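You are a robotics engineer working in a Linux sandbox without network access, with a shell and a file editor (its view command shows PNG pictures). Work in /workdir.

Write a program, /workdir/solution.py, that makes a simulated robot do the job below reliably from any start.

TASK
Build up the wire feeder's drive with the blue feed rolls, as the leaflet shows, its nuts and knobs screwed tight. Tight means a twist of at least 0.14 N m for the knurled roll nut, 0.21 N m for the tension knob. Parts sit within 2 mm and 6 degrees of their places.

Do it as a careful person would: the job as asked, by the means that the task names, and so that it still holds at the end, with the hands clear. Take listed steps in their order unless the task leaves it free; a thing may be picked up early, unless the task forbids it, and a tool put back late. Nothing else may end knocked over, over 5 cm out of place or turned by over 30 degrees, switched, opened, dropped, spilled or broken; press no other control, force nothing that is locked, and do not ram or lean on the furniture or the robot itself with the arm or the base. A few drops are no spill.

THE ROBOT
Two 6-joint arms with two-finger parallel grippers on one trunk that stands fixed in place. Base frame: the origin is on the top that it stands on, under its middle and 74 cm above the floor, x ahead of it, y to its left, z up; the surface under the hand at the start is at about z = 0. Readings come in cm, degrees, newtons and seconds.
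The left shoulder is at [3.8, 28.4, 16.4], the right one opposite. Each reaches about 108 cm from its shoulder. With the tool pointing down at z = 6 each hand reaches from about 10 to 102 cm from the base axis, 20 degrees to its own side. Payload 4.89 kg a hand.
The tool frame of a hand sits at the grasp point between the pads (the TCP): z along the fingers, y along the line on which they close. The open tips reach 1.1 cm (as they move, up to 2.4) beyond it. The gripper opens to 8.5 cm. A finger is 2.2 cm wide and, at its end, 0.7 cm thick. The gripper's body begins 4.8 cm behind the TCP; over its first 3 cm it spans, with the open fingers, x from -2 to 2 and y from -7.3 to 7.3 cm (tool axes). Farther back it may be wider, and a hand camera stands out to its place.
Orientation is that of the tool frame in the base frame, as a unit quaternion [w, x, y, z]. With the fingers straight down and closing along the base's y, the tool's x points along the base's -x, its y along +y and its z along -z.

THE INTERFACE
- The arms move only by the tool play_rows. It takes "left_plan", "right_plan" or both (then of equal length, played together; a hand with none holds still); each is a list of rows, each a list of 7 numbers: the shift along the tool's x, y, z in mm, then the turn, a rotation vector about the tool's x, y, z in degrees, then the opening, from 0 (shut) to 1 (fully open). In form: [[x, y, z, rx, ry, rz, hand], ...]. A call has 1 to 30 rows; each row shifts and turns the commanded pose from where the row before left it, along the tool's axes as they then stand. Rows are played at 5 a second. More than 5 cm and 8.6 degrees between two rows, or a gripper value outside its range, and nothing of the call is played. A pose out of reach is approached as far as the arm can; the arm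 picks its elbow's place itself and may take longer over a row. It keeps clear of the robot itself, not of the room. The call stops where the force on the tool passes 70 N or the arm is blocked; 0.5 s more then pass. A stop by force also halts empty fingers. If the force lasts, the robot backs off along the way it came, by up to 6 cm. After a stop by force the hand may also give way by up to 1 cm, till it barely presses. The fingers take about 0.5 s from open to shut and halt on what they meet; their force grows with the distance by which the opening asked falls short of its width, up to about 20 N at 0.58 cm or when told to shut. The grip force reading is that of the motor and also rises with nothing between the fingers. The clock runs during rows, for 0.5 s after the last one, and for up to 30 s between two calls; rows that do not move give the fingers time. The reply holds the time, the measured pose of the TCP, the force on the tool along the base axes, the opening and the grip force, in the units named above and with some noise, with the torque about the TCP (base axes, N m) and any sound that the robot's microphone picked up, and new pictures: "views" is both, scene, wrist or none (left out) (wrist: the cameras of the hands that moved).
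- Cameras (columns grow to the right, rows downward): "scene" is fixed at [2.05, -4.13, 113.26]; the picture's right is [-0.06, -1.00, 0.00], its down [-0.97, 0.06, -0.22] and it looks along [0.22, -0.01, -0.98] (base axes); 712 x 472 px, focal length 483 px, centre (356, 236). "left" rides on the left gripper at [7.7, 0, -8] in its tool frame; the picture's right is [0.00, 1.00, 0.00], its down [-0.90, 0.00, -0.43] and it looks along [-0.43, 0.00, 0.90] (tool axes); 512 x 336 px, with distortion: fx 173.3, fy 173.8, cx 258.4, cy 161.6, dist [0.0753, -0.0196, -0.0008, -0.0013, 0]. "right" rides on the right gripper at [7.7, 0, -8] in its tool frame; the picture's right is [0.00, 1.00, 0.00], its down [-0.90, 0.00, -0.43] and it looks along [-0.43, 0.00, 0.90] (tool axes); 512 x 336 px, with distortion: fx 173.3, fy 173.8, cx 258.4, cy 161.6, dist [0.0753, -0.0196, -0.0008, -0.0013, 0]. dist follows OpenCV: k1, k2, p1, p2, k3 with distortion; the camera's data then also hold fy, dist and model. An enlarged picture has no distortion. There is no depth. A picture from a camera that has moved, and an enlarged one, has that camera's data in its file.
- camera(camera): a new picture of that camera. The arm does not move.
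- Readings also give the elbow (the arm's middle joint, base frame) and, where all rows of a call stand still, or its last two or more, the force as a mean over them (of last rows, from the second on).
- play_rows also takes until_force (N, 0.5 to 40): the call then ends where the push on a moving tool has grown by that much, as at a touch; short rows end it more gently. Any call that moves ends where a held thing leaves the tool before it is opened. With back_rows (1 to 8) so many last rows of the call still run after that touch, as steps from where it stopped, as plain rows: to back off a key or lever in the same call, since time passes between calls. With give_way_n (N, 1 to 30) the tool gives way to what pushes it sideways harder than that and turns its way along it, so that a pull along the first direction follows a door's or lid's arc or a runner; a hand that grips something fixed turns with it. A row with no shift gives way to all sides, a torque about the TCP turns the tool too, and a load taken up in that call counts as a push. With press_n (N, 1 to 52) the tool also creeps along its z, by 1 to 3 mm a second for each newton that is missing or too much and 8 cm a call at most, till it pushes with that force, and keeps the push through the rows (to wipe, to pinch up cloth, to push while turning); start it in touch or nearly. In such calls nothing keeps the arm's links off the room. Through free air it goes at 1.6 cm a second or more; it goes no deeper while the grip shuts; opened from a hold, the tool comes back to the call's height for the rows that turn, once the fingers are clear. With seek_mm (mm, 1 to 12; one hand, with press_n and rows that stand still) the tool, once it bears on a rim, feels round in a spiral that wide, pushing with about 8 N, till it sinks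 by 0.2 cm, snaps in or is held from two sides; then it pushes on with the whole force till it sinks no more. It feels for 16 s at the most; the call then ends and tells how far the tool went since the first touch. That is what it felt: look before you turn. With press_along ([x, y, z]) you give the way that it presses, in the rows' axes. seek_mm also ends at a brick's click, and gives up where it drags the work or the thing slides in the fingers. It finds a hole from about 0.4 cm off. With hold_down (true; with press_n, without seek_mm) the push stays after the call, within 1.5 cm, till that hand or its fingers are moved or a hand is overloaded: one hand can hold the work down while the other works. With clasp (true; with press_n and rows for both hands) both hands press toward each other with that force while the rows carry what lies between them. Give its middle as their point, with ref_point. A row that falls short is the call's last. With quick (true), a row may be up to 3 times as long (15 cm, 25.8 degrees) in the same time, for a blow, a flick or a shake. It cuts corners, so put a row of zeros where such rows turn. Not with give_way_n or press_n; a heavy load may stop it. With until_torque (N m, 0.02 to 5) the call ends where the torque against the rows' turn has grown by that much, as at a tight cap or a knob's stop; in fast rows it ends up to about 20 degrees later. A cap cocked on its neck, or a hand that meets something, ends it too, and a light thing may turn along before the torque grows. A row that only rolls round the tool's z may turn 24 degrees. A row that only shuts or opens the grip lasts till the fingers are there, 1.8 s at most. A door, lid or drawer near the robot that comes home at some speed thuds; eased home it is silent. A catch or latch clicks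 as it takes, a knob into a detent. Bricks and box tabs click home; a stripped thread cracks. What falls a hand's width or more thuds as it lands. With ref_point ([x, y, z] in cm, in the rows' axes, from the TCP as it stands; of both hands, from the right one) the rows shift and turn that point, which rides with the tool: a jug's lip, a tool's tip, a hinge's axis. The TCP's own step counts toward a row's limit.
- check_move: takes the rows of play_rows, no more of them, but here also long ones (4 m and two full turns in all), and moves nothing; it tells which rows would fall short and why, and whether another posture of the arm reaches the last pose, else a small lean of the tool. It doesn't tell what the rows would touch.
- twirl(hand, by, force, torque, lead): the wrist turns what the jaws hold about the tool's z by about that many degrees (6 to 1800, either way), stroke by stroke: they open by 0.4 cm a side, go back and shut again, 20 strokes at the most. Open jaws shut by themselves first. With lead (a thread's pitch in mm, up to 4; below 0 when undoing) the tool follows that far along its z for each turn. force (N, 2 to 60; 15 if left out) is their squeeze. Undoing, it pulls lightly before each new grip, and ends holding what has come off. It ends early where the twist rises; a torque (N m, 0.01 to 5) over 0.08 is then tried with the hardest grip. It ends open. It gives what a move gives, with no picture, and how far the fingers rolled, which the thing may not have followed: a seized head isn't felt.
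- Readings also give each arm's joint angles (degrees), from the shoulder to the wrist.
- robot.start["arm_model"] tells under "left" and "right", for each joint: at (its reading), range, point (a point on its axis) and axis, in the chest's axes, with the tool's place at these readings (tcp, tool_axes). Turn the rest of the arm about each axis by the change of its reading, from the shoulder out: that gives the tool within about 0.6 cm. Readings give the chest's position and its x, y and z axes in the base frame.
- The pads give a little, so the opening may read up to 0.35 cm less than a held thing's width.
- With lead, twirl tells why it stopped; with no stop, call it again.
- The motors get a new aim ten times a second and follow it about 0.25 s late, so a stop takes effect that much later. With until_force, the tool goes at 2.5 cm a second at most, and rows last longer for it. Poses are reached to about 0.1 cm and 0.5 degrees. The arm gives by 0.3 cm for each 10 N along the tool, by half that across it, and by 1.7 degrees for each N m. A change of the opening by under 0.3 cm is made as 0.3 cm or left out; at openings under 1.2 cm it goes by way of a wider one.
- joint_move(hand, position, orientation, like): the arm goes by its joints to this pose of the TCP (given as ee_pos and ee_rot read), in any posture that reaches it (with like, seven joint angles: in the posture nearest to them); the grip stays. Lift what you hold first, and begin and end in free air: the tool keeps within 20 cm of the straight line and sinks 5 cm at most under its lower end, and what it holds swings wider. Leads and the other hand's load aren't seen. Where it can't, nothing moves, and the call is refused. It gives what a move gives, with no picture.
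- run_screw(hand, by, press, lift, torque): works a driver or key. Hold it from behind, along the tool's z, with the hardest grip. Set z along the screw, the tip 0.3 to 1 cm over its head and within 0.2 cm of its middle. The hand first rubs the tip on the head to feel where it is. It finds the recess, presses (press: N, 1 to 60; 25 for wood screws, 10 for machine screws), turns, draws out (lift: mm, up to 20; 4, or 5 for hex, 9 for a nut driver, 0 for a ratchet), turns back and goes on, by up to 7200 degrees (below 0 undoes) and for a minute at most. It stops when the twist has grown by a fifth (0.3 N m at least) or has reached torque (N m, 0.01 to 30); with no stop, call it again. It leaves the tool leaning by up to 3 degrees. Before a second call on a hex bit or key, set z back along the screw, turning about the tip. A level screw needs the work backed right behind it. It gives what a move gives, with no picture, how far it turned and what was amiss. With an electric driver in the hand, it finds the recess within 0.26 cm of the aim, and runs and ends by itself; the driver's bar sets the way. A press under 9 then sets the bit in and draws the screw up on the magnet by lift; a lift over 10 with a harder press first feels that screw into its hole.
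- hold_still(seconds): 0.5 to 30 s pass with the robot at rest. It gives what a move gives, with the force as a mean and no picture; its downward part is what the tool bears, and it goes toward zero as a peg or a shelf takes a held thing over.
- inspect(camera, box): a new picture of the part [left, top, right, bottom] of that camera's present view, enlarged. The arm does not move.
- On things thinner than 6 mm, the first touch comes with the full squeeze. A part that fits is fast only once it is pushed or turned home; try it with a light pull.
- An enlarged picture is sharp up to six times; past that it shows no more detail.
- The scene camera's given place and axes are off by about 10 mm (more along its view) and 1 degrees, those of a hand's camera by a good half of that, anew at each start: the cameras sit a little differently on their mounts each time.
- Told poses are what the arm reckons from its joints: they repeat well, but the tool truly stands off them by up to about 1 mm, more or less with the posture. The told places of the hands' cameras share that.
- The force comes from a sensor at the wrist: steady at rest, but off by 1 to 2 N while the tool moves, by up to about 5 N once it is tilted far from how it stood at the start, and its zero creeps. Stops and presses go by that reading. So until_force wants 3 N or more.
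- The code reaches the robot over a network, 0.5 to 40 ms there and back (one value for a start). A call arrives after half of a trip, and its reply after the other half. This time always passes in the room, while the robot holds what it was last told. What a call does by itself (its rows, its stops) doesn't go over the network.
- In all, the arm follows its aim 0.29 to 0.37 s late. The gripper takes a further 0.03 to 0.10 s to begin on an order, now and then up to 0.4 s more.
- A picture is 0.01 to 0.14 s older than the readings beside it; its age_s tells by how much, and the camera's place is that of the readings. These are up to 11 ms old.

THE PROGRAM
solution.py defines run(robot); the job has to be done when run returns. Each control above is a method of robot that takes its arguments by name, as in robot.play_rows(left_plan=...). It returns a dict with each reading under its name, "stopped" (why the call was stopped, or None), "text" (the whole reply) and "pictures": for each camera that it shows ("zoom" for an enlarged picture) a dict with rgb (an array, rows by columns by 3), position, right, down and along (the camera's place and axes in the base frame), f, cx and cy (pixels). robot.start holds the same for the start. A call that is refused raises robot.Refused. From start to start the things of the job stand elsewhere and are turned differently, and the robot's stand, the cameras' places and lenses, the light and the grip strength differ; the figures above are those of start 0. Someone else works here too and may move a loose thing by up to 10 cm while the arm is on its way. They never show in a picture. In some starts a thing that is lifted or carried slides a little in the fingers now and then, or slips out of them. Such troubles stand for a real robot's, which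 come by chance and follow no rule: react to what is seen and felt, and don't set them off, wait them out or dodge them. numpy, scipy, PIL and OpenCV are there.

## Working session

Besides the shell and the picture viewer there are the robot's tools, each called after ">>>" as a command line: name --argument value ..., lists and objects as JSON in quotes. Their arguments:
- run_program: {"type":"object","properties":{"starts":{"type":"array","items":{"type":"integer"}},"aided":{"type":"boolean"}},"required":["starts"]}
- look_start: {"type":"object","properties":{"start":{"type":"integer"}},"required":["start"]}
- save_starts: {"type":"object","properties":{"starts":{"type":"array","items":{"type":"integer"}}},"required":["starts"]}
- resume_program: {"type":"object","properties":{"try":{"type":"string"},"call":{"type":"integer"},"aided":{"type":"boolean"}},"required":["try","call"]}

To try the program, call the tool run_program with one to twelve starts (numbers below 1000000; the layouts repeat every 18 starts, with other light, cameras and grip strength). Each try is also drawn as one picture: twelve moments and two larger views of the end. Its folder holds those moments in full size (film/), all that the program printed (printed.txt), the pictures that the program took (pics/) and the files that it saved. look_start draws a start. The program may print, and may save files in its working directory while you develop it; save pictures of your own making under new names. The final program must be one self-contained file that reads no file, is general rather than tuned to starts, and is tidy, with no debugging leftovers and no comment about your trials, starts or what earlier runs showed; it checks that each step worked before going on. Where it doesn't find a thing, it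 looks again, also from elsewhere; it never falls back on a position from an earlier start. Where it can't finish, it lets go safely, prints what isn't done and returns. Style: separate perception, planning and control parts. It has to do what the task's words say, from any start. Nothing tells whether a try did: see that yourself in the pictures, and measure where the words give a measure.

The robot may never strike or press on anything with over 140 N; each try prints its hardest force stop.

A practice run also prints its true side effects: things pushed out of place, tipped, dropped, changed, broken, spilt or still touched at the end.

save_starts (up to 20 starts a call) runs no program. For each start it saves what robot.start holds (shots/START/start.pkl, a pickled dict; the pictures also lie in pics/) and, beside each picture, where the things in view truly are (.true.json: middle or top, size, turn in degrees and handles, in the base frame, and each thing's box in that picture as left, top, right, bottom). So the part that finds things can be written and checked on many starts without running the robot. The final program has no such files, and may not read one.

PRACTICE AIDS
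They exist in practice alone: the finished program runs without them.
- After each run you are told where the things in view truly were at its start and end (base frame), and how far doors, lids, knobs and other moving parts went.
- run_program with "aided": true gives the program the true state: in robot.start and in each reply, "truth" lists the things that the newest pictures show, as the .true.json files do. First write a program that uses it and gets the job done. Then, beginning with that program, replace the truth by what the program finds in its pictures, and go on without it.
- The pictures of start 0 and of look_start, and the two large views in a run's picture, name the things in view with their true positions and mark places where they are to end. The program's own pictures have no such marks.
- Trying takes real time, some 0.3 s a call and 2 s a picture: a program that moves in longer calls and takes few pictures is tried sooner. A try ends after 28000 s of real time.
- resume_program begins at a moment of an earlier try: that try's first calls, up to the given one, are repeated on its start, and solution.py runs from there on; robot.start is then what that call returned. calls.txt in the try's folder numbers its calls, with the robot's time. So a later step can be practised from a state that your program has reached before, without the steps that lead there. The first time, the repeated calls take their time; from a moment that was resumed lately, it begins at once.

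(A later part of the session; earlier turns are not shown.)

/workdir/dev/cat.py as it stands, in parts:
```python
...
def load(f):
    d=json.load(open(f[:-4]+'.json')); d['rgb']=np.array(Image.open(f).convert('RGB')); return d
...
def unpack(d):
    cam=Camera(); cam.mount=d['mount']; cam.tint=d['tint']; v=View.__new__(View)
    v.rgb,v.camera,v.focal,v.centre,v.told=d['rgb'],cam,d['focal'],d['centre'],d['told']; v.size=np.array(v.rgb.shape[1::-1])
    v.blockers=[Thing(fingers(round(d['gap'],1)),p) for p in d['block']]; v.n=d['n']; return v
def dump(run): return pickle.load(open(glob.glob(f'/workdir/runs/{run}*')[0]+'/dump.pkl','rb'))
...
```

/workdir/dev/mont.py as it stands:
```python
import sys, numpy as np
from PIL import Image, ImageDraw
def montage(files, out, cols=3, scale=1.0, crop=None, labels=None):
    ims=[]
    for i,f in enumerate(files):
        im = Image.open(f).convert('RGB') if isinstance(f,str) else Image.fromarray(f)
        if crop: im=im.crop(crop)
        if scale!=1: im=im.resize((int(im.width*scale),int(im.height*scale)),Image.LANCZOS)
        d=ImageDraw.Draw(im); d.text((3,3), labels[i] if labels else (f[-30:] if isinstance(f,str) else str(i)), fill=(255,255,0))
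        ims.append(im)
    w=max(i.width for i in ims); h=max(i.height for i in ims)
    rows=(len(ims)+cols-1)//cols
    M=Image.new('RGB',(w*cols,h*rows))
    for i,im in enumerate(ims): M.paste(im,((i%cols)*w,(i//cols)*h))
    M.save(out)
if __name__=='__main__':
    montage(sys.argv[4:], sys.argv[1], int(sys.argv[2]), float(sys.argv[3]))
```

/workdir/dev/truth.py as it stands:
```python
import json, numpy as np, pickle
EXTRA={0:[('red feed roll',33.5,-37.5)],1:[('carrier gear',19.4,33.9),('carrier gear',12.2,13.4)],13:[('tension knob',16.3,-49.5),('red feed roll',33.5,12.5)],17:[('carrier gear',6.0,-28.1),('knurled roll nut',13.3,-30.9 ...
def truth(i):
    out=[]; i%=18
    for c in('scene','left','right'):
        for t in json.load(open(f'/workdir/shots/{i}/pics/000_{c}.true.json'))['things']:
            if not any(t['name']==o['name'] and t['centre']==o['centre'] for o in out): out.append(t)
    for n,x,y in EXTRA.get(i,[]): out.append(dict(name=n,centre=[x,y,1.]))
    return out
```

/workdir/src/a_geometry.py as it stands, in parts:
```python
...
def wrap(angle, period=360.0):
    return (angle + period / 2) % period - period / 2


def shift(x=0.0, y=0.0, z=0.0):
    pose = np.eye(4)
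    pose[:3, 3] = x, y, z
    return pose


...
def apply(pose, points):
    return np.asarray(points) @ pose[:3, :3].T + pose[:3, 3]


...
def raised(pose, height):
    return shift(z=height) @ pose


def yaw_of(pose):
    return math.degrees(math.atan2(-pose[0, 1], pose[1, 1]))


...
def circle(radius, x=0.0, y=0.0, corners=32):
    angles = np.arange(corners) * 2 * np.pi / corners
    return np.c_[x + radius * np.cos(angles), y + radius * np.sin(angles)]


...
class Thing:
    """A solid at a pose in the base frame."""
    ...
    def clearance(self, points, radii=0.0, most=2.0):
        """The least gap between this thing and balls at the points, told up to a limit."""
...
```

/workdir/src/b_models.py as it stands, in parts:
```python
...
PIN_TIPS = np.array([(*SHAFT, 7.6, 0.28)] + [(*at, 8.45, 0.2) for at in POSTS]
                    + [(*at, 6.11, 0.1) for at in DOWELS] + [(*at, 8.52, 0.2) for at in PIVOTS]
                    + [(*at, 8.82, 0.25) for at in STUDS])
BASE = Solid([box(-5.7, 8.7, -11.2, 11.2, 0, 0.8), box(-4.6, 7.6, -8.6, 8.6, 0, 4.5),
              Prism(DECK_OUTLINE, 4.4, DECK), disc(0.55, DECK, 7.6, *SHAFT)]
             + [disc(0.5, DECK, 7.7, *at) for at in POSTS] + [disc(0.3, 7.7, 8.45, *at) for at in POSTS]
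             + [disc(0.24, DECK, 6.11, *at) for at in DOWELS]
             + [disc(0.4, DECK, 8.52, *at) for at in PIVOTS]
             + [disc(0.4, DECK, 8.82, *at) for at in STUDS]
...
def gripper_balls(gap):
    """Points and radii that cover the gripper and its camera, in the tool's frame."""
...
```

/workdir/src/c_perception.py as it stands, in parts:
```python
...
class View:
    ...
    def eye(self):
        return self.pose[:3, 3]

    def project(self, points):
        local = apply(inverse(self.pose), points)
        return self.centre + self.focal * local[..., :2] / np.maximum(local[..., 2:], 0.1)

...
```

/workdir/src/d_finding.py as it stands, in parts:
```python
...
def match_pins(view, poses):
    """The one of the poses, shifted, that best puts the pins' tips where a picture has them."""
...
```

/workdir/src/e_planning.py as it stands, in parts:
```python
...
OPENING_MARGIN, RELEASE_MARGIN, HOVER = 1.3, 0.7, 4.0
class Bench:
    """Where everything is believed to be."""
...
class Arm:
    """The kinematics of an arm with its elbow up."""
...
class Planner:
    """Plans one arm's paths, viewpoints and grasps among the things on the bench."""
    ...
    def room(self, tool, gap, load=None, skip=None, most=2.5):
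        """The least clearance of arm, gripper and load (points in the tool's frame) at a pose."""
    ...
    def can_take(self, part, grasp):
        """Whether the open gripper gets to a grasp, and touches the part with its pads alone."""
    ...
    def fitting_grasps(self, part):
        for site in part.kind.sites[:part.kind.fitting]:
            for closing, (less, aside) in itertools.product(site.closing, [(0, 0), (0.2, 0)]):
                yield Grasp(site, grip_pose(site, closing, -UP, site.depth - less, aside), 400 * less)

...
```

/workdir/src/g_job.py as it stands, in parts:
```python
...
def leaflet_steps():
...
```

```bash
cd /workdir && cut -c1-260 runs/023_start2/log.txt | grep -v "  rec " | head -70; echo; cut -c1-200 runs/023_start3/log.txt | grep -v "  rec " | head -30; echo; cut -c1-200 runs/023_start0/log.txt | grep -E "slide|held|MISHAP|home|confirm|thread|tighten" | head -40
```

```text
[c2 t3 cpu0] use right
[c18 t20 cpu1] leaflet [59.82 -5.16]
[c39 t37 cpu3] cal (array([29.02,  0.07]), 0.05) [-0.21  0.13  0.5  -0.17  0.16  0.61]
[c39 t37 cpu3] shaft 0.2
[c49 t47 cpu4]   rec- dark [13.89 43.36] 0.12 drive pinion ('pressure arm', 15.7, 0) px/cm 32
[c64 t59 cpu7]   rec- dark [38.3   0.46] 0.13 knurled roll nut ('carrier gear', 4.1, 0) px/cm 29
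[c66 t59 cpu7]   rec- dark [ 72.01 -47.1 ] 0.10 knurled roll nut ('carrier gear', 24.9, 0) px/cm 21
[c70 t64 cpu7]   rec- blue [ 75.7  -68.28] 0.17 blue feed roll ('carrier gear', 40.4, 0) px/cm 20
[c71 t64 cpu7]   rec- dark [38.22 -3.86] 0.25 knurled roll nut ('carrier gear', 7.0, 0) px/cm 29
[c72 t64 cpu8]   rec- pale [ 73.76 -68.62] 0.18 knurled roll nut ('carrier gear', 39.3, 0) px/cm 20
[c73 t64 cpu8]   rec- dark [ 72.   -38.67] 0.09 carrier gear ('carrier gear', 23.2, 0) px/cm 20
[c73 t64 cpu8] use left
[c96 t98 cpu10] cal (array([28.98,  0.04]), 0.16) [ 0.32 -0.01  0.11 -0.33  0.17 -0.42]
[c111 t116 cpu10]   rec- dark [38.33 -0.57] 0.15 carrier gear ('carrier gear', 4.6, 0) px/cm 29
[c112 t116 cpu11]   rec- dark [72.68 41.07] 0.18 drive pinion ('tension knob', 24.0, 0) px/cm 21
[c116 t119 cpu11]   rec- dark [38.34  3.86] 0.17 knurled roll nut ('carrier gear', 4.2, 0) px/cm 29
[c117 t119 cpu11]   rec- dark [73.37 35.68] 0.09 drive pinion ('tension knob', 20.3, 0) px/cm 20
[c118 t119 cpu11]   rec- pale [74.85 67.36] 0.17 carrier gear ('tension knob', 48.6, 0) px/cm 20
[c118 t119 cpu12] leaflet [60.11 -5.38]
[c118 t119 cpu12] MAP [('presarm', 30, 44), ('redroll', 34, 28), ('blueroll', 35, 20), ('knurnut', 21, 18), ('carrgear', 42, 2), ('drivpini', 18, -11), ('knurnut', 8, -16), ('brasguid', 33, -19), ('presarm', 42, -18), ('redroll', 34, -27), ('tensknob', 42, -35
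[c118 t119 cpu12] === STEP drive pinion
[c131 t128 cpu13] take drive pinion at [ 18.48 -10.67   1.19] tilt 0 yaw 16.1 | true d[-0.02  0.03 -0.01] tilt 0 yaw -44.0 lean 0 site 0 cost 0
[c134 t131 cpu13] MISHAP Mishap the drive pinion is no longer where it was [ 18.47 -10.67   7.45] gap 3.27
[c154 t142 cpu15] resolve 0.76 [16.65 -3.88  1.19] drive pinion at [16.62 -3.85  1.21] tilt 2 yaw 12.9 | true d[0.02 0.05 0.01] tilt 0 yaw -47.0
[c154 t142 cpu16] take drive pinion at [16.62 -3.85  1.21] tilt 2 yaw 12.9 | true d[0.02 0.05 0.01] tilt 0 yaw -47.0 lean 2 site 0 cost 0
[c163 t154 cpu16]   held gap 1.94 F 37.8 hold-nominal [ 0.04  0.    0.01  0.04  0.02 -0.11] pictured [ 0.11  0.02 -0.09 -1.74  1.23 -1.12]
[c167 t157 cpu16]   slide 0.077 drive pinion at [26.57 -0.01  9.84] tilt 0 yaw 30.4 | true d[-0.03  0.09  0.04] tilt 1 yaw -14.0
[c170 t158 cpu16]       ['until_force'] [26.53, -0.02, 10.53] [-0.2, -0.8, 0.6] [0.1, 0.02, 0.01] 1.94
[c171 t160 cpu16]       ['press_n'] [26.53, -0.02, 10.52] [-1.1, 1.0, 7.8] [0.15, 0.1, 0.0] 1.94
[c172 t162 cpu16]       ['press_n', 'seek_mm'] [26.46, -0.01, 10.52] [-0.5, 0.1, 0.0] [0.03, 0.02, 0.02] 1.94
[c172 t162 cpu16]   >> stopped in row 3 (left hand): it sank and bears again, or is held from two sides; the commanded pose is now the measured one the left tool went since the first touch: [-0.07, 0.0, 0.0]
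[c173 t167 cpu16]       ['press_n'] [26.47, -0.02, 10.51] [-2.0, 2.4, 10.2] [0.07, 0.06, 0.0] 1.86
[c174 t170 cpu16]       ['press_n', 'seek_mm'] [26.38, -0.01, 10.52] [1.5, -0.1, 0.9] [0.01, 0.04, 0.0] 1.86
[c174 t170 cpu16]   >> stopped in row 3 (left hand): it sank and bears again, or is held from two sides; the commanded pose is now the measured one the left tool went since the first touch: [-0.09, 0.03, 0.01]
[c175 t176 cpu16]       ['press_n'] [26.39, -0.02, 10.5] [-0.3, 1.4, 8.6] [0.11, 0.09, 0.0] 1.94
[c175 t179 cpu16]   home False [-0.16 -0.02  2.  ] F [-0.3, 1.4, 8.6]
[c179 t182 cpu16] set_down [15. -1.  0.] tilt 0 lean 0
[c200 t200 cpu19] resolve 0.78 [15.03 -1.04  1.19] drive pinion at [15.   -1.    1.21] tilt 1 yaw 14.3 | true d[-0.   -0.    0.01] tilt 0 yaw -46.0
[c200 t200 cpu19] take drive pinion at [15.   -1.    1.21] tilt 1 yaw 14.3 | true d[-0.   -0.    0.01] tilt 0 yaw -46.0 lean 1 site 0 cost 0
[c209 t210 cpu19]   held gap 1.94 F 37.8 hold-nominal [-0.02 -0.   -0.03 -0.    0.29 -0.2 ] pictured [ 0.03  0.02 -0.08 -0.57  0.87  3.72]
[c213 t214 cpu19]   slide 0.024 drive pinion at [26.5   0.08  9.73] tilt 1 yaw 30.4 | true d[-0.1   0.08  0.03] tilt 2 yaw -13.0
[c216 t215 cpu19]       ['until_force'] [26.49, 0.07, 10.48] [-0.4, 0.4, -0.1] [-0.03, -0.03, 0.01] 1.94
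[c217 t217 cpu19]       ['press_n'] [26.52, 0.04, 10.47] [-4.4, 4.5, 11.0] [0.17, 0.17, -0.02] 1.94
[c218 t218 cpu19]       ['press_n', 'seek_mm'] [26.11, 0.24, 10.4] [-4.2, 3.3, 6.5] [0.12, 0.14, -0.02] 1.86
[c218 t218 cpu19]   >>  the left tool went since the first touch: [-0.39, 0.19, -0.06]
[c219 t235 cpu19]       ['press_n'] [26.13, 0.24, 10.36] [-4.6, 3.9, 9.9] [0.2, 0.12, -0.09] 1.94
[c220 t238 cpu19]       ['press_n', 'seek_mm'] [26.04, 0.24, 10.36] [1.3, -0.5, 1.1] [0.07, 0.01, -0.1] 1.94
[c220 t238 cpu19]   >> stopped in row 3 (left hand): it sank and bears again, or is held from two sides; the commanded pose is now the measured one the left tool went since the first touch: [-0.08, 0.01, -0.01]
[c221 t244 cpu19]       ['press_n'] [26.04, 0.23, 10.33] [-0.8, 1.7, 7.7] [0.11, -0.05, -0.11] 1.94
[c221 t247 cpu19]   home False [-0.47  0.19  1.87] F [-0.8, 1.7, 7.7]
[c225 t250 cpu19] set_down [15. -1.  0.] tilt 0 lean 0
[c232 t260 cpu26] use right
[c232 t260 cpu26] MISHAP NoWay no clear path [15.03 -0.98  7.7 ] gap 3.23
[c232 t260 cpu32] use right
[c232 t260 cpu32] MISHAP NoWay no clear path [15.03 -0.98  7.7 ] gap 3.23
[c232 t260 cpu38] use right
[c232 t260 cpu38] MISHAP NoWay no clear path [15.03 -0.98  7.7 ] gap 3.23
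[c232 t260 cpu44] use right
[c232 t260 cpu44] MISHAP NoWay no clear path [15.03 -0.98  7.7 ] gap 3.23
[c232 t260 cpu50] use right
[c232 t260 cpu50] MISHAP NoWay no clear path [15.03 -0.98  7.7 ] gap 3.23
[c232 t260 cpu56] use right
[c232 t260 cpu56] MISHAP NoWay no clear path [15.03 -0.98  7.7 ] gap 3.23
[c232 t260 cpu63] use right
[c232 t260 cpu63] MISHAP NoWay no clear path [15.03 -0.98  7.7 ] gap 3.23
[c232 t260 cpu69] use right
[c232 t260 cpu69] MISHAP NoWay no clear path [15.03 -0.98  7.7 ] gap 3.23
[c232 t260 cpu75] use right
[c232 t260 cpu75] MISHAP NoWay no clear path [15.03 -0.98  7.7 ] gap 3.23
[c232 t260 cpu75] END

[c2 t3 cpu0] use right
[c18 t22 cpu1] leaflet [ 60.08 -13.31]
[c39 t40 cpu3] cal False [-0.54  0.23 -1.31 -0.43  1.51 -0.16]
[c51 t52 cpu3] leaflet [ 60.59 -13.12]
[c72 t70 cpu5] cal (array([28.94, -9.94]), -0.18) [-0.21  0.31 -1.48 -0.52  0.55  0.13]
[c72 t70 cpu6] shaft 0.5
[c85 t80 cpu7]   recLOW pale [ 45.06 -12.25] 0.59 drive pinion [ 0.1  -0.28] px/cm 22
[c90 t87 cpu8]   rec- pale [20.44 59.8 ] 0.08 carrier gear ('knurled roll nut', 28.2, 0) px/cm 24
[c95 t93 cpu9]   rec- dark [38.25 -9.69] 0.08 drive pinion ('drive pinion', 7.5, 0) px/cm 28
[c102 t96 cpu10]   rec- dark [ 38.31 -10.71] 0.12 carrier gear ('drive pinion', 7.1, 0) px/cm 28
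[c103 t96 cpu10]   rec- pale [ 70.97 -39.15] 0.10 knurled roll nut ('knurled roll nut', 26.7, 0) px/cm 20
[c104 t96 cpu10]   rec- pale [ 72.72 -72.27] 0.10 drive pinion ('tension knob', 40.3, 0) px/cm 20
[c104 t96 cpu10] use left
[c128 t133 cpu12] cal False [-0.36 -0.18 -1.72 -0.64  1.3  -1.84]
[c147 t155 cpu14] cal False [ 0.27 -2.92 -0.32 -8.9  -0.71 -1.68]
[c166 t178 cpu15] cal False [-0.81  0.88  0.61 -0.16 -0.14 -0.01]
[c169 t184 cpu16] END

[c149 t141 cpu15]   held gap 1.89 F 19.7 hold-nominal [ 0.   -0.01 -0.05 -0.2   0.26  0.14] pictured [-0.04 -0.06 -0.1  -0.11 -0.6   0.86]
[c153 t146 cpu15]   slide 0.061 drive pinion at [ 26.49 -10.03   9.85] tilt 0 yaw 28.7 | true d[-0.11 -0.03  0.05] tilt 0 yaw 29.0
[c157 t153 cpu15]   home True [-0.03  0.04 -0.01] F [-3.8, 2.1, 10.2]
[c172 t161 cpu15]   confirm 0.78 [ 0.03 -0.    0.08] drive pinion at [ 26.54 -10.06   6.26] tilt 0 yaw -30.6 | true d[-0.06 -0.06  0.06] tilt 0 yaw 29.0
[c185 t174 cpu16]   held gap 2.12 F 20.0 hold-nominal [-0.05  0.    0.01  0.14 -0.21  0.05] pictured [ 0.16 -0.05 -0.21 -0.37  0.33  0.29]
[c189 t177 cpu17]   slide 0.068 carrier gear at [28.99 -6.66 10.82] tilt 0 yaw 5.3 | true d[-0.01 -0.06 -0.08] tilt 0 yaw 35.0
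[c193 t184 cpu17]   home True [ 0.02 -0.    0.01] F [-3.0, 0.8, 9.7]
[c208 t194 cpu17]   confirm 0.72 [ 0.02 -0.05 -0.05] carrier gear at [28.99 -6.71  6.26] tilt 0 yaw -101.7 | true d[-0.01 -0.11 -0.04] tilt 0 yaw 35.0
[c236 t230 cpu18]   held gap 2.19 F 19.6 hold-nominal [ 0.02 -0.01  0.02 -0.22  0.13  0.01] pictured [ 0.26 -0.04 -0.33  0.13 -1.08 -0.34]
[c240 t234 cpu19]   slide 0.047 carrier gear at [ 29.   -13.37  10.84] tilt 1 yaw 10.6 | true d[-0.1   0.03 -0.06] tilt 0 yaw 86.0
[c244 t242 cpu19]   home True [ 0.03  0.   -0.03] F [-2.3, -1.1, 11.5]
[c259 t251 cpu19]   confirm 0.72 [ 0.02 -0.03  0.1 ] carrier gear at [ 28.91 -13.43   6.41] tilt 0 yaw 130.7 | true d[-0.09 -0.03  0.11] tilt 0 yaw 86.0
[c273 t263 cpu20]   held gap 1.21 F 19.9 hold-nominal [-0.01  0.01 -0.06  0.25  0.03 -0.08] pictured [-0.21  0.06  0.25 -0.07  1.    0.49]
[c277 t267 cpu20]   slide 0.041 brass wire guide at [30.84 -9.99  9.1 ] tilt 0 yaw 89.9 | true d[-0.06 -0.09 -0.  ] tilt 0 yaw -90.0
[c281 t272 cpu20]   home True [ 0.04 -0.    0.01] F [-1.1, -0.8, 8.7]
[c296 t282 cpu20]   confirm 0.67 [-0.03  0.02 -0.01] brass wire guide at [30.87 -9.99  6.99] tilt 0 yaw 91.2 | true d[-0.13  0.01 -0.01] tilt 0 yaw -90.0
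[c323 t320 cpu21]   held gap 3.88 F 19.5 hold-nominal [ 0.    0.01  0.03  0.38 -0.26 -0.09] pictured [ 0.04 -0.03 -0.02 -0.05  0.15  0.64]
[c327 t326 cpu21]   slide 0.037 blue feed roll at [29.07 -6.71 10.36] tilt 0 yaw 0.3 | true d[-0.03 -0.01 -0.04] tilt 0 yaw 101.0
[c331 t332 cpu21]   home True [0.1  0.05 0.01] F [-4.0, 2.2, 10.4]
[c346 t342 cpu21]   confirm 0.84 [ 0.06  0.04 -0.01] blue feed roll at [29.04 -6.63  6.89] tilt 0 yaw -1.4 | true d[-0.06 -0.03 -0.01] tilt 0 yaw 100.0
[c373 t381 cpu23]   held gap 3.76 F 19.8 hold-nominal [-0.05 -0.    0.02 -0.06 -0.12 -0.03] pictured [ 0.05  0.07 -0.07 -0.06 -0.05 -0.4 ]
[c403 t409 cpu25]   held gap 3.88 F 19.7 hold-nominal [ 0.02 -0.01 -0.01 -0.16  0.16  0.06] pictured [ 0.06 -0.08 -0.04 -0.21  0.14 -0.61]
[c407 t415 cpu25]   slide 0.023 blue feed roll at [ 28.95 -13.4   10.32] tilt 0 yaw -0.4 | true d[-0.05  0.    0.02] tilt 0 yaw -44.0
[c411 t421 cpu25]   home True [ 0.04  0.02 -0.03] F [-1.6, -1.1, 8.6]
[c426 t432 cpu25]   confirm 0.81 [-0.06 -0.02  0.03] blue feed roll at [ 28.84 -13.43   6.93] tilt 0 yaw 0.6 | true d[-0.06 -0.03  0.03] tilt 0 yaw -44.0
[c450 t453 cpu27]   held gap 2.6 F 19.8 hold-nominal [-0.02  0.01  0.04  0.44 -0.08 -0.44] pictured [ 0.02  0.04 -0.06 -0.45 -0.91 -2.08]
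[c454 t456 cpu28]   slide 0.025 knurled roll nut at [28.92 -6.62 10.33] tilt 0 yaw 8.1 | true d[-0.08 -0.02  0.03] tilt 0 yaw -108.0
[c463 t472 cpu28]   thread True [ 0.05 -0.02 -0.16] F [4.0, 1.3, -3.3]
[c507 t574 cpu28]   tighten 0.20 zero -0.01 roll 93
[c522 t586 cpu28]   confirm 0.73 [ 0.01 -0.    0.04] knurled roll nut at [28.92 -6.61  8.6 ] tilt 0 yaw -4.6 | true d[-0.08 -0.01  0.  ] tilt 0 yaw -95.0
[c536 t602 cpu29]   held gap 2.6 F 20.1 hold-nominal [-0.   -0.01  0.02 -0.23 -0.11 -0.35] pictured [ 0.03  0.05 -0.06 -0.03 -1.04 -1.68]
[c540 t607 cpu29]   slide 0.049 knurled roll nut at [ 28.98 -13.38  10.32] tilt 0 yaw -0.9 | true d[-0.12  0.02 -0.08] tilt 0 yaw -36.0
[c549 t622 cpu29]   thread True [ 0.05 -0.01 -0.2 ] F [4.2, -3.6, -3.0]
[c592 t723 cpu29]   tighten 0.24 zero -0.02 roll 107
[c607 t734 cpu29]   confirm 0.70 [0.03 0.   0.02] knurled roll nut at [ 28.92 -13.41   8.58] tilt 0 yaw 6.8 | true d[-0.08 -0.01 -0.02] tilt 0 yaw -28.0
[c621 t747 cpu31]   held gap 2.01 F 19.8 hold-nominal [-0.    0.    0.01  0.09 -0.07 -0.05] pictured [-0.11 -0.01  0.15 -2.03 -0.39 -0.47]
[c652 t777 cpu37]   held gap 2.01 F 20.0 hold-nominal [-0.02  0.   -0.04 -0.    0.17  0.17] pictured [-0.11  0.01  0.09 -1.22 -0.22 -0.56]
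[c683 t807 cpu42]   held gap 2.01 F 19.8 hold-nominal [ 0.04 -0.    0.02  0.03 -0.06 -0.28] pictured [-0.08 -0.01  0.1  -1.02 -0.38 -0.1 ]
[c714 t836 cpu48]   held gap 2.01 F 19.9 hold-nominal [ 0.    0.    0.05  0.1  -0.07 -0.09] pictured [-0.11 -0.03  0.12 -1.52 -0.45 -0.11]
[c746 t866 cpu53]   held gap 2.01 F 19.2 hold-nominal [ 0.07 -0.    0.09 -0.06  0.38 -0.08] pictured [-0.08 -0.02  0.06 -0.07 -0.2   0.27]
```

```bash
cd /workdir && cat > dev/t4.py <<'E'
from cat import *
for r in ('022_start1','023_start0','023_start1'):
    for e in dump(r):
        if e[0]=='load' and e[5]==0.1 and e[6]:
            _,v,name,pose,st,re,t=e
            if 'arm' in name: continue
            closing=math.degrees(math.atan2(pose[1,1],pose[0,1]))
            print(r,name,'gap',round(v['gap'],2),'closing rel true yaw',round(wrap(closing-t['yaw'],180),1), 'mod60',round(wrap(closing-t['yaw'],60),1),'mod30',round(wrap(closing-t['yaw'],30),1))
E
cd dev && python3 t4.py; cd ..; python3 -c "
import json;d=json.load(open('shots/0/pics/000_scene.true.json')) if __import__('os').path.exists('shots/0/pics/000_scene.true.json') else None
print(json.dumps(d)[:2500])"; ls shots/0 shots/0/pics
```

```text
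022_start1 drive pinion gap 2.1 closing rel true yaw 44.9 mod60 -15.1 mod30 14.9
022_start1 drive pinion gap 1.9 closing rel true yaw 0.1 mod60 0.1 mod30 0.1
022_start1 carrier gear gap 2.2 closing rel true yaw -0.2 mod60 -0.2 mod30 -0.2
022_start1 carrier gear gap 2.2 closing rel true yaw 0.6 mod60 0.6 mod30 0.6
022_start1 brass wire guide gap 1.2 closing rel true yaw -89.8 mod60 -29.8 mod30 0.2
022_start1 blue feed roll gap 3.8 closing rel true yaw 18.7 mod60 18.7 mod30 -11.3
022_start1 blue feed roll gap 3.9 closing rel true yaw -63.3 mod60 -3.3 mod30 -3.3
022_start1 knurled roll nut gap 2.5 closing rel true yaw -22.7 mod60 -22.7 mod30 7.3
022_start1 knurled roll nut gap 2.5 closing rel true yaw -75.9 mod60 -15.9 mod30 14.1
022_start1 knurled roll nut gap 2.6 closing rel true yaw 63.1 mod60 3.1 mod30 3.1
022_start1 knurled roll nut gap 2.5 closing rel true yaw 52.0 mod60 -8.0 mod30 -8.0
023_start0 drive pinion gap 1.9 closing rel true yaw 59.9 mod60 -0.1 mod30 -0.1
023_start0 carrier gear gap 2.1 closing rel true yaw -15.3 mod60 -15.3 mod30 14.7
023_start0 carrier gear gap 2.2 closing rel true yaw -0.2 mod60 -0.2 mod30 -0.2
023_start0 brass wire guide gap 1.2 closing rel true yaw -89.7 mod60 -29.7 mod30 0.3
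023_start0 blue feed roll gap 3.9 closing rel true yaw -86.2 mod60 -26.2 mod30 3.8
023_start0 blue feed roll gap 3.8 closing rel true yaw 46.0 mod60 -14.0 mod30 -14.0
023_start0 blue feed roll gap 3.9 closing rel true yaw 59.2 mod60 -0.8 mod30 -0.8
023_start0 knurled roll nut gap 2.6 closing rel true yaw 26.0 mod60 26.0 mod30 -4.0
023_start0 knurled roll nut gap 2.6 closing rel true yaw -55.5 mod60 4.5 mod30 4.5
023_start1 drive pinion gap 2.1 closing rel true yaw 45.4 mod60 -14.6 mod30 -14.6
023_start1 carrier gear gap 2.1 closing rel true yaw 14.6 mod60 14.6 mod30 14.6
023_start1 carrier gear gap 2.2 closing rel true yaw 0.6 mod60 0.6 mod30 0.6
023_start1 carrier gear gap 2.2 closing rel true yaw -30.0 mod60 -30.0 mod30 0.0
023_start1 brass wire guide gap 1.2 closing rel true yaw -89.9 mod60 -29.9 mod30 0.1
023_start1 blue feed roll gap 3.9 closing rel true yaw 62.3 mod60 2.3 mod30 2.3
023_start1 blue feed roll gap 3.9 closing rel true yaw -62.5 mod60 -2.5 mod30 -2.5
023_start1 knurled roll nut gap 2.6 closing rel true yaw -28.0 mod60 -28.0 mod30 2.0
023_start1 knurled roll nut gap 2.5 closing rel true yaw -15.1 mod60 -15.1 mod30 14.9
023_start1 knurled roll nut gap 2.6 closing rel true yaw -59.6 mod60 0.4 mod30 0.4
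023_start1 knurled roll nut gap 2.6 closing rel true yaw 55.0 mod60 -5.0 mod30 -5.0
{"time_s": 0.0, "things": [{"name": "drive pinion", "centre": [44.5, 15.1, 1.2], "size": [4.0, 3.9, 2.4], "yaw": 15.0, "tilt": 0, "foot_top_z": [0.0, 2.4], "box": [262, 174, 279, 190]}, {"name": "brass wire guide", "centre": [30.9, -32.5, 2.0], "size": [2.0, 1.2, 4.0], "yaw": -113.0, "tilt": 0, "foot_top_z": [0.0, 4.0], "box": [463, 215, 476, 226]}, {"name": "carrier gear", "centre": [20.3, 5.6, 1.3], "size": [5.2, 5.2, 2.6], "yaw": 46.0, "tilt": 0, "foot_top_z": [0.0, 2.7], "box": [302, 265, 324, 287]}, {"name": "blue feed roll", "centre": [52.0, 28.6, 0.7], "size": [3.9, 3.9, 1.4], "yaw": 106.0, "tilt": 0, "foot_top_z": [0.0, 1.4], "box": [207, 149, 224, 165]}, {"name": "pressure arm", "centre": [34.1, 29.8, 1.5], "size": [6.2, 5.4, 3.0], "yaw": 11.0, "tilt": 0, "foot_top_z": [0.0, 3.0], "box": [194, 212, 221, 241]}, {"name": "carrier gear", "centre": [43.7, -28.6, 1.3], "size": [5.2, 5.2, 2.6], "yaw": 80.0, "tilt": 0, "foot_top_z": [0.0, 2.7], "box": [436, 164, 457, 184]}, {"name": "blue feed roll", "centre": [29.6, -49.6, 0.7], "size": [3.9, 3.9, 1.4], "yaw": -42.0, "tilt": 0, "foot_top_z": [0.0, 1.4], "box": [530, 214, 548, 231]}, {"name": "pressure arm", "centre": [45.6, -12.0, 1.5], "size": [6.2, 5.4, 3.0], "yaw": -73.0, "tilt": 0, "foot_top_z": [0.0, 3.0], "box": [363, 153, 390, 180]}, {"name": "knurled roll nut", "centre": [25.3, 19.9, 0.9], "size": [2.6, 2.6, 1.7], "yaw": -39.0, "tilt": 0, "foot_top_z": [0.0, 1.7], "box": [246, 253, 258, 265]}, {"name": "tension knob", "centre": [16.1, 23.3, 1.3], "size": [3.2, 2.9, 2.5], "yaw": 2.0, "tilt": 0, "foot_top_z": [0.0, 2.5], "box": [230, 291, 244, 305]}, {"name": "knurled roll nut", "centre": [18.8, -4.6, 0.9], "size": [2.6, 2.6, 1.7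], "yaw": -111.0, "tilt": 0, "foot_top_z": [0.0, 1.7], "box": [351, 273, 362, 285]}, {"name": "tension knob", "centre": [15.1, -18.9, 1.3], "size": [3.2, 2.9, 2.5], "yaw": -85.0, "tilt": 0, "foot_top_z": [0.0, 2.5], "box": [412, 283, 426, 297]}, {"name": "feeder leaflet", "centre": [62.2, -9.2, 13.3], "size": [42.0, 19.3, 26.5], "yaw": -91.0, "tilt": 0, "foot_top_z": [0.0, 26.5], "box": [262, 26, 459, 149]}, {"name": "red feed roll", "centre": [33.5, 17.5, 0.7], "size": [3.9, 3.9, 1.4], "yaw": -90.0, "tilt": 0, "foot_top_z": [0.0, 1.4], "box": [253, 217, 270, 234]}]}
shots/0:
pics
start.pkl

shots/0/pics:
000_left.json
000_left.png
000_left.true.json
000_right.json
000_right.png
000_right.true.json
000_scene.json
000_scene.png
000_scene.true.json
```

```bash
cd /workdir && cat > dev/t5.py <<'E'
from cat import *
b=Bench(); arms=[Arm(np.array([6,s*42,16.4])) for s in (-1,1)]
P=[Planner(a,b) for a in arms]
b.base=Thing(BASE,shift(29,10))
steps=leaflet_steps()
for st in steps[:8]: b.fitted.append(Thing(st.kind.solid,b.base.pose@st.seat,st.kind))
for st in steps[8:]:
    seat=b.base.pose@st.seat
    part=Thing(st.kind.solid,shift(43,-5,0),st.kind)
    p=P[1]
    for g in p.fitting_grasps(part):
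        tool=(raised(seat,0) )@g.tool
        pts,rad=gripper_balls(round(g.site.width+RELEASE_MARGIN,1))
        print(st.kind.name,g.site.point,round(yaw_of(tool)),g.cost,'room %.2f'%p.room(tool,g.site.width+RELEASE_MARGIN,skip=part),'take',p.can_take(part,g),[(t.kind.name[:6] if t.kind else 'base',round(t.clearance(apply(tool,pts),rad),2)) for t in [b.base]+b.fitted if t.clearance(apply(tool,pts),rad)<.5])
    b.fitted.append(Thing(st.kind.solid,seat,st.kind))
E
cd dev && python3 t5.py; python3 - <<'E'
import pickle
d=pickle.load(open('/workdir/shots/0/start.pkl','rb')); print(d['arm_model']['left'])
E
```

```text
pressure arm (-2.65, 0, 1.8) -90 0 room 0.84 take False []
pressure arm (-2.65, 0, 1.8) -90 80.0 room 0.97 take False []
pressure arm (-2.65, 0, 1.8) 90 0 room 0.84 take False []
pressure arm (-2.65, 0, 1.8) 90 80.0 room 0.97 take False []
pressure arm (2.65, 0, 1.8) -90 0 room 0.81 take False []
pressure arm (2.65, 0, 1.8) -90 80.0 room 0.96 take False []
pressure arm (2.65, 0, 1.8) 90 0 room 0.81 take False []
pressure arm (2.65, 0, 1.8) 90 80.0 room 0.96 take False []
pressure arm (-2.65, 0, 1.8) -90 0 room 0.35 take False [('pressu', np.float64(0.35))]
pressure arm (-2.65, 0, 1.8) -90 80.0 room 0.35 take False [('pressu', np.float64(0.35))]
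pressure arm (-2.65, 0, 1.8) 90 0 room 0.35 take False [('pressu', np.float64(0.35))]
pressure arm (-2.65, 0, 1.8) 90 80.0 room 0.35 take False [('pressu', np.float64(0.35))]
pressure arm (2.65, 0, 1.8) -90 0 room 0.84 take False []
pressure arm (2.65, 0, 1.8) -90 80.0 room 0.97 take False []
pressure arm (2.65, 0, 1.8) 90 0 room 0.84 take False []
pressure arm (2.65, 0, 1.8) 90 80.0 room 0.97 take False []
tension knob (0, 0, 1.85) 0 0 room 0.97 take True []
tension knob (0, 0, 1.85) 0 80.0 room 1.17 take True []
tension knob (0, 0, 1.85) 60 0 room 0.97 take True []
tension knob (0, 0, 1.85) 60 80.0 room 1.17 take True []
tension knob (0, 0, 1.85) 120 0 room 0.97 take True []
tension knob (0, 0, 1.85) 120 80.0 room 1.17 take True []
tension knob (0, 0, 1.85) 180 0 room 0.97 take True []
tension knob (0, 0, 1.85) 180 80.0 room 1.17 take True []
tension knob (0, 0, 1.85) -120 0 room 0.97 take True []
tension knob (0, 0, 1.85) -120 80.0 room 1.17 take True []
tension knob (0, 0, 1.85) -60 0 room 0.97 take True []
tension knob (0, 0, 1.85) -60 80.0 room 1.17 take True []
tension knob (0, 0, 1.85) 0 0 room 0.97 take True []
tension knob (0, 0, 1.85) 0 80.0 room 1.17 take True []
tension knob (0, 0, 1.85) 60 0 room 0.97 take True []
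tension knob (0, 0, 1.85) 60 80.0 room 1.17 take True []
tension knob (0, 0, 1.85) 120 0 room 0.97 take True []
tension knob (0, 0, 1.85) 120 80.0 room 1.17 take True []
tension knob (0, 0, 1.85) 180 0 room 0.97 take True []
tension knob (0, 0, 1.85) 180 80.0 room 1.17 take True []
tension knob (0, 0, 1.85) -120 0 room 0.97 take True []
tension knob (0, 0, 1.85) -120 80.0 room 1.17 take True []
tension knob (0, 0, 1.85) -60 0 room 0.97 take True []
tension knob (0, 0, 1.85) -60 80.0 room 1.17 take True []
{'at': [9.3, -0.42, 0.0, 92.2, 91.82, 90.0, 9.33], 'range': [[-170.0, 170.0], [-95.0, 112.0], [0.0, 0.0], [2.0, 164.0], [-66.0, 273.0], [-170.0, 170.0], [-175.0, 175.0]], 'point': [[6.0, 42.0, 0.0], [3.77, 28.38, 0.0], [3.77, 28.38, 0.0], [5.58, 41.36, 42.5], [44.25, 35.03, 41.28], [42.19, 22.49, 41.28], [52.07, 20.88, 31.29]], 'axis': [[0.0, 0.0, -1.0], [0.1616, 0.9869, 0.0], [0.0, 0.0, 0.0], [0.1616, 0.9869, 0.0], [-0.1616, -0.9869, 0.0], [0.9869, -0.1616, 0.0006], [-0.0006, 0.0001, 1.0]], 'slides': [False, False, False, False, False, False, False], 'tcp': [52.08, 20.87, 17.09], 'tool_axes': [[-1.0, -0.0004, -0.0006], [-0.0004, 1.0, -0.0001], [0.0006, -0.0001, -1.0]]}
```

```bash
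cd /workdir && cat > dev/t6.py <<'E'
from cat import *
C=[e for e in dump('023_start3') if e[0]=='cal']
ims=[]
for k in (1,2):
    V=[unpack(d) for d in C[k][1]]; cam=V[0].camera
    for v in V: v.camera=cam
    cam.mount=np.eye(4); rough=C[k][2]
    print(rough[:2,3],yaw_of(rough))
    for v in V:
        g=match_pins(v,[rough]); print('  ',g[:2,3]-rough[:2,3])
        im=v.rgb.copy()
        for u in v.project(apply(g,PIN_TIPS[:,:3])): cv2.circle(im,tuple(np.int32(u)),6,(255,0,255),1)
        ims.append(im)
print(ims[0].shape)
cv2.imwrite('../out/a.png',cv2.resize(np.vstack([np.hstack(ims[i:i+3]) for i in range(0,12,3)]),None,fx=.8,fy=.8)[...,::-1])
E
cd dev && python3 t6.py
```

```text
[29.38 -9.36] 2.0000000000000004
   [0. 0.]
   [-0.36 -0.6 ]
   [-0.84 -0.24]
   [-2.4   2.88]
   [-0.6   1.08]
   [-0.84 -0.84]
[28.94 -8.88] -4.1830760728516125
   [0. 0.]
   [ 0.12 -1.56]
   [-0.12 -0.96]
   [-1.2   2.28]
   [-1.92  2.04]
   [-1.44  2.64]
(333, 512, 3)
```

View /workdir/out/a.png

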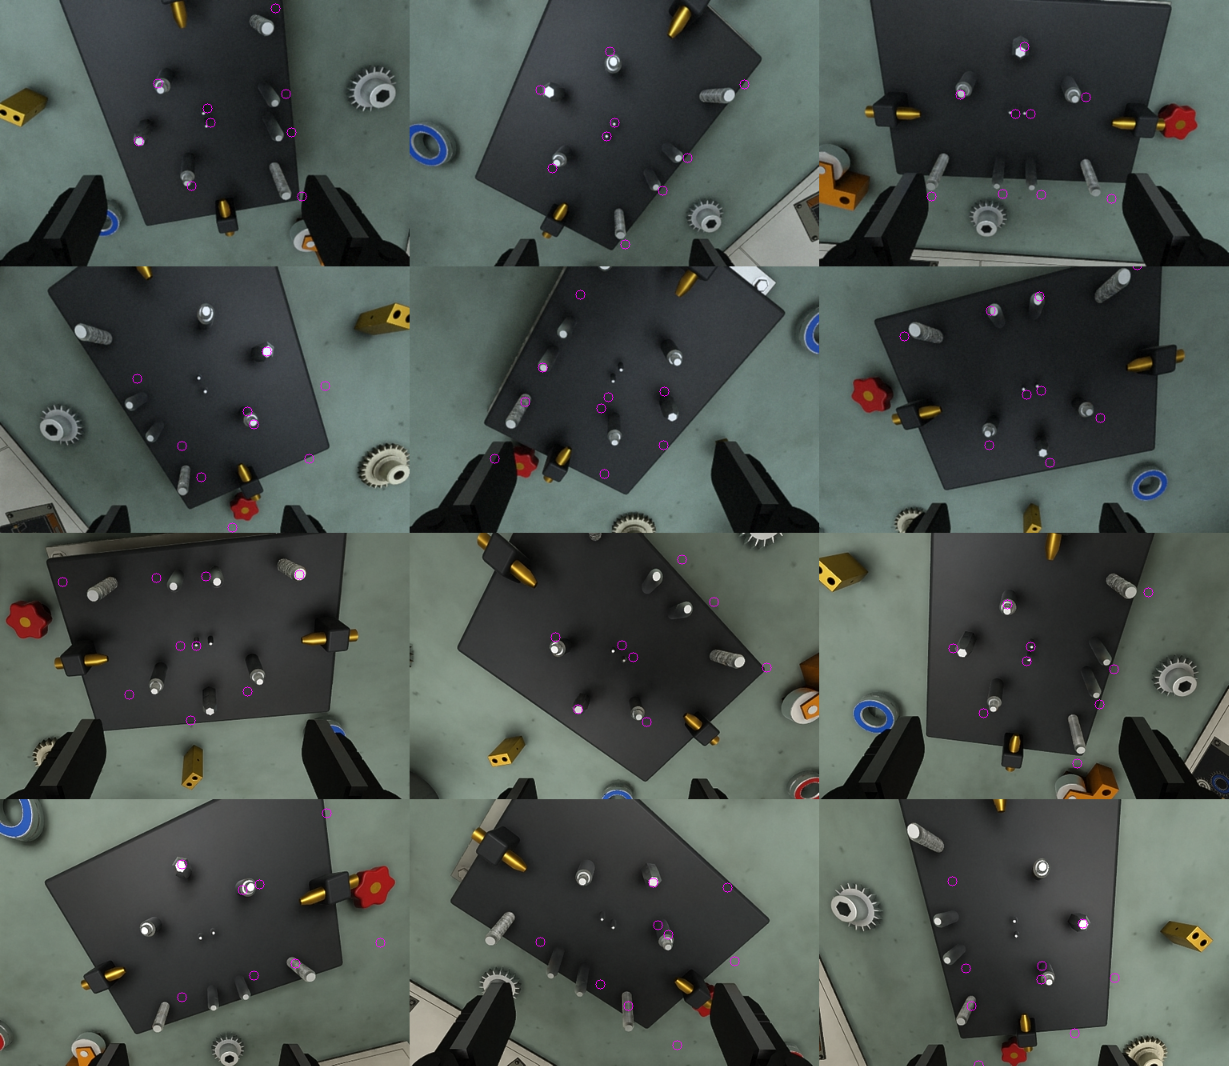

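```bash
cd /workdir && ls runs/023_start0 runs/023_start0/film | head -40; for f in runs/023_start0/*.json runs/023_start0/*.txt; do echo "== $f"; head -c 700 $f; echo; done; ls runs/023_start0/pics | tail -4; ls runs/023_start0/pics | wc -l; du -sh runs; df -h /workdir | tail -1
```

```text
runs/023_start0:
calls.txt
dump.pkl
film
film.png
log.txt
pics
printed.txt
solution.py

runs/023_start0/film:
00_0s.png
01_44s.png
02_89s.png
03_129s.png
04_183s.png
05_254s.png
06_352s.png
07_486s.png
08_681s.png
09_799s.png
10_934s.png
11_1089s.png
== runs/023_start0/*.json

== runs/023_start0/calls.txt
1 1.1 s play_rows
2 2.3 s play_rows
3 2.3 s check_move
4 3.7 s play_rows
5 10.3 s play_rows
6 11.8 s play_rows
7 11.8 s check_move
8 14.2 s play_rows
9 14.2 s inspect
10 14.2 s check_move
11 16.3 s play_rows
12 16.3 s inspect
13 16.3 s check_move
14 18.1 s play_rows
15 18.1 s inspect
16 18.2 s check_move
17 20.0 s play_rows
18 20.0 s inspect
19 20.6 s check_move
20 24.6 s play_rows
21 24.6 s inspect
22 25.5 s check_move
23 27.5 s play_rows
24 27.5 s inspect
25 27.6 s inspect
26 27.6 s check_move
27 30.1 s play_rows
28 30.1 s inspect
29 30.1 s check_move
30 32.5 s play_rows
31 32.5 s inspect
32 32.6 s inspect
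33 32.6 s check_move
34 35.1 s play_rows
35 35.1 s inspect
36 35.1 s check_move
37 3
== runs/023_start0/log.txt
[c2 t2 cpu0] use right
[c18 t20 cpu1] leaflet [63.05 -9.49]
[c39 t37 cpu3] cal (array([ 28.9 , -10.01]), -0.11) [ 0.39 -0.55 -0.42 -0.02 -0.23 -0.27]
[c39 t37 cpu3] shaft -1.1
[c43 t44 cpu3]   rec yellow [33.85 31.86] 0.74 pressure arm [0.05 0.07] px/cm 25
[c44 t44 cpu3]   rec red [16.06 23.55] 0.69 tension knob [0.02 0.02] px/cm 30
[c45 t44 cpu4]   rec blue [51.38 30.  ] 0.83 blue feed roll [0.03 0.03] px/cm 21
[c46 t44 cpu4]   rec dark [25.26 19.59] 0.77 knurled roll nut [ 0.01 -0.  ] px/cm 27
[c50 t47 cpu4]   rec yellow [ 47.2  -12.03] 0.66 pressure arm [-0.17  0.02] px/cm 22
[c51 t47 cpu5]   rec red [33.4  17.55] 0.79 red feed roll [-0.1  -0.03] px/cm 24
[c52 t47 cpu5]   rec- pale [13.84
== runs/023_start0/printed.txt
Stopped: the pressure arm could not be fitted. Not fitted: pressure arm, pressure arm, tension knob, tension knob.

987_zoom.json
987_zoom.png
999_zoom.json
999_zoom.png
546
938M	runs
/dev/vda        252G  2.4G   79G   3% /head: cannot open 'runs/023_start0/*.json' for reading: No such file or directory
```

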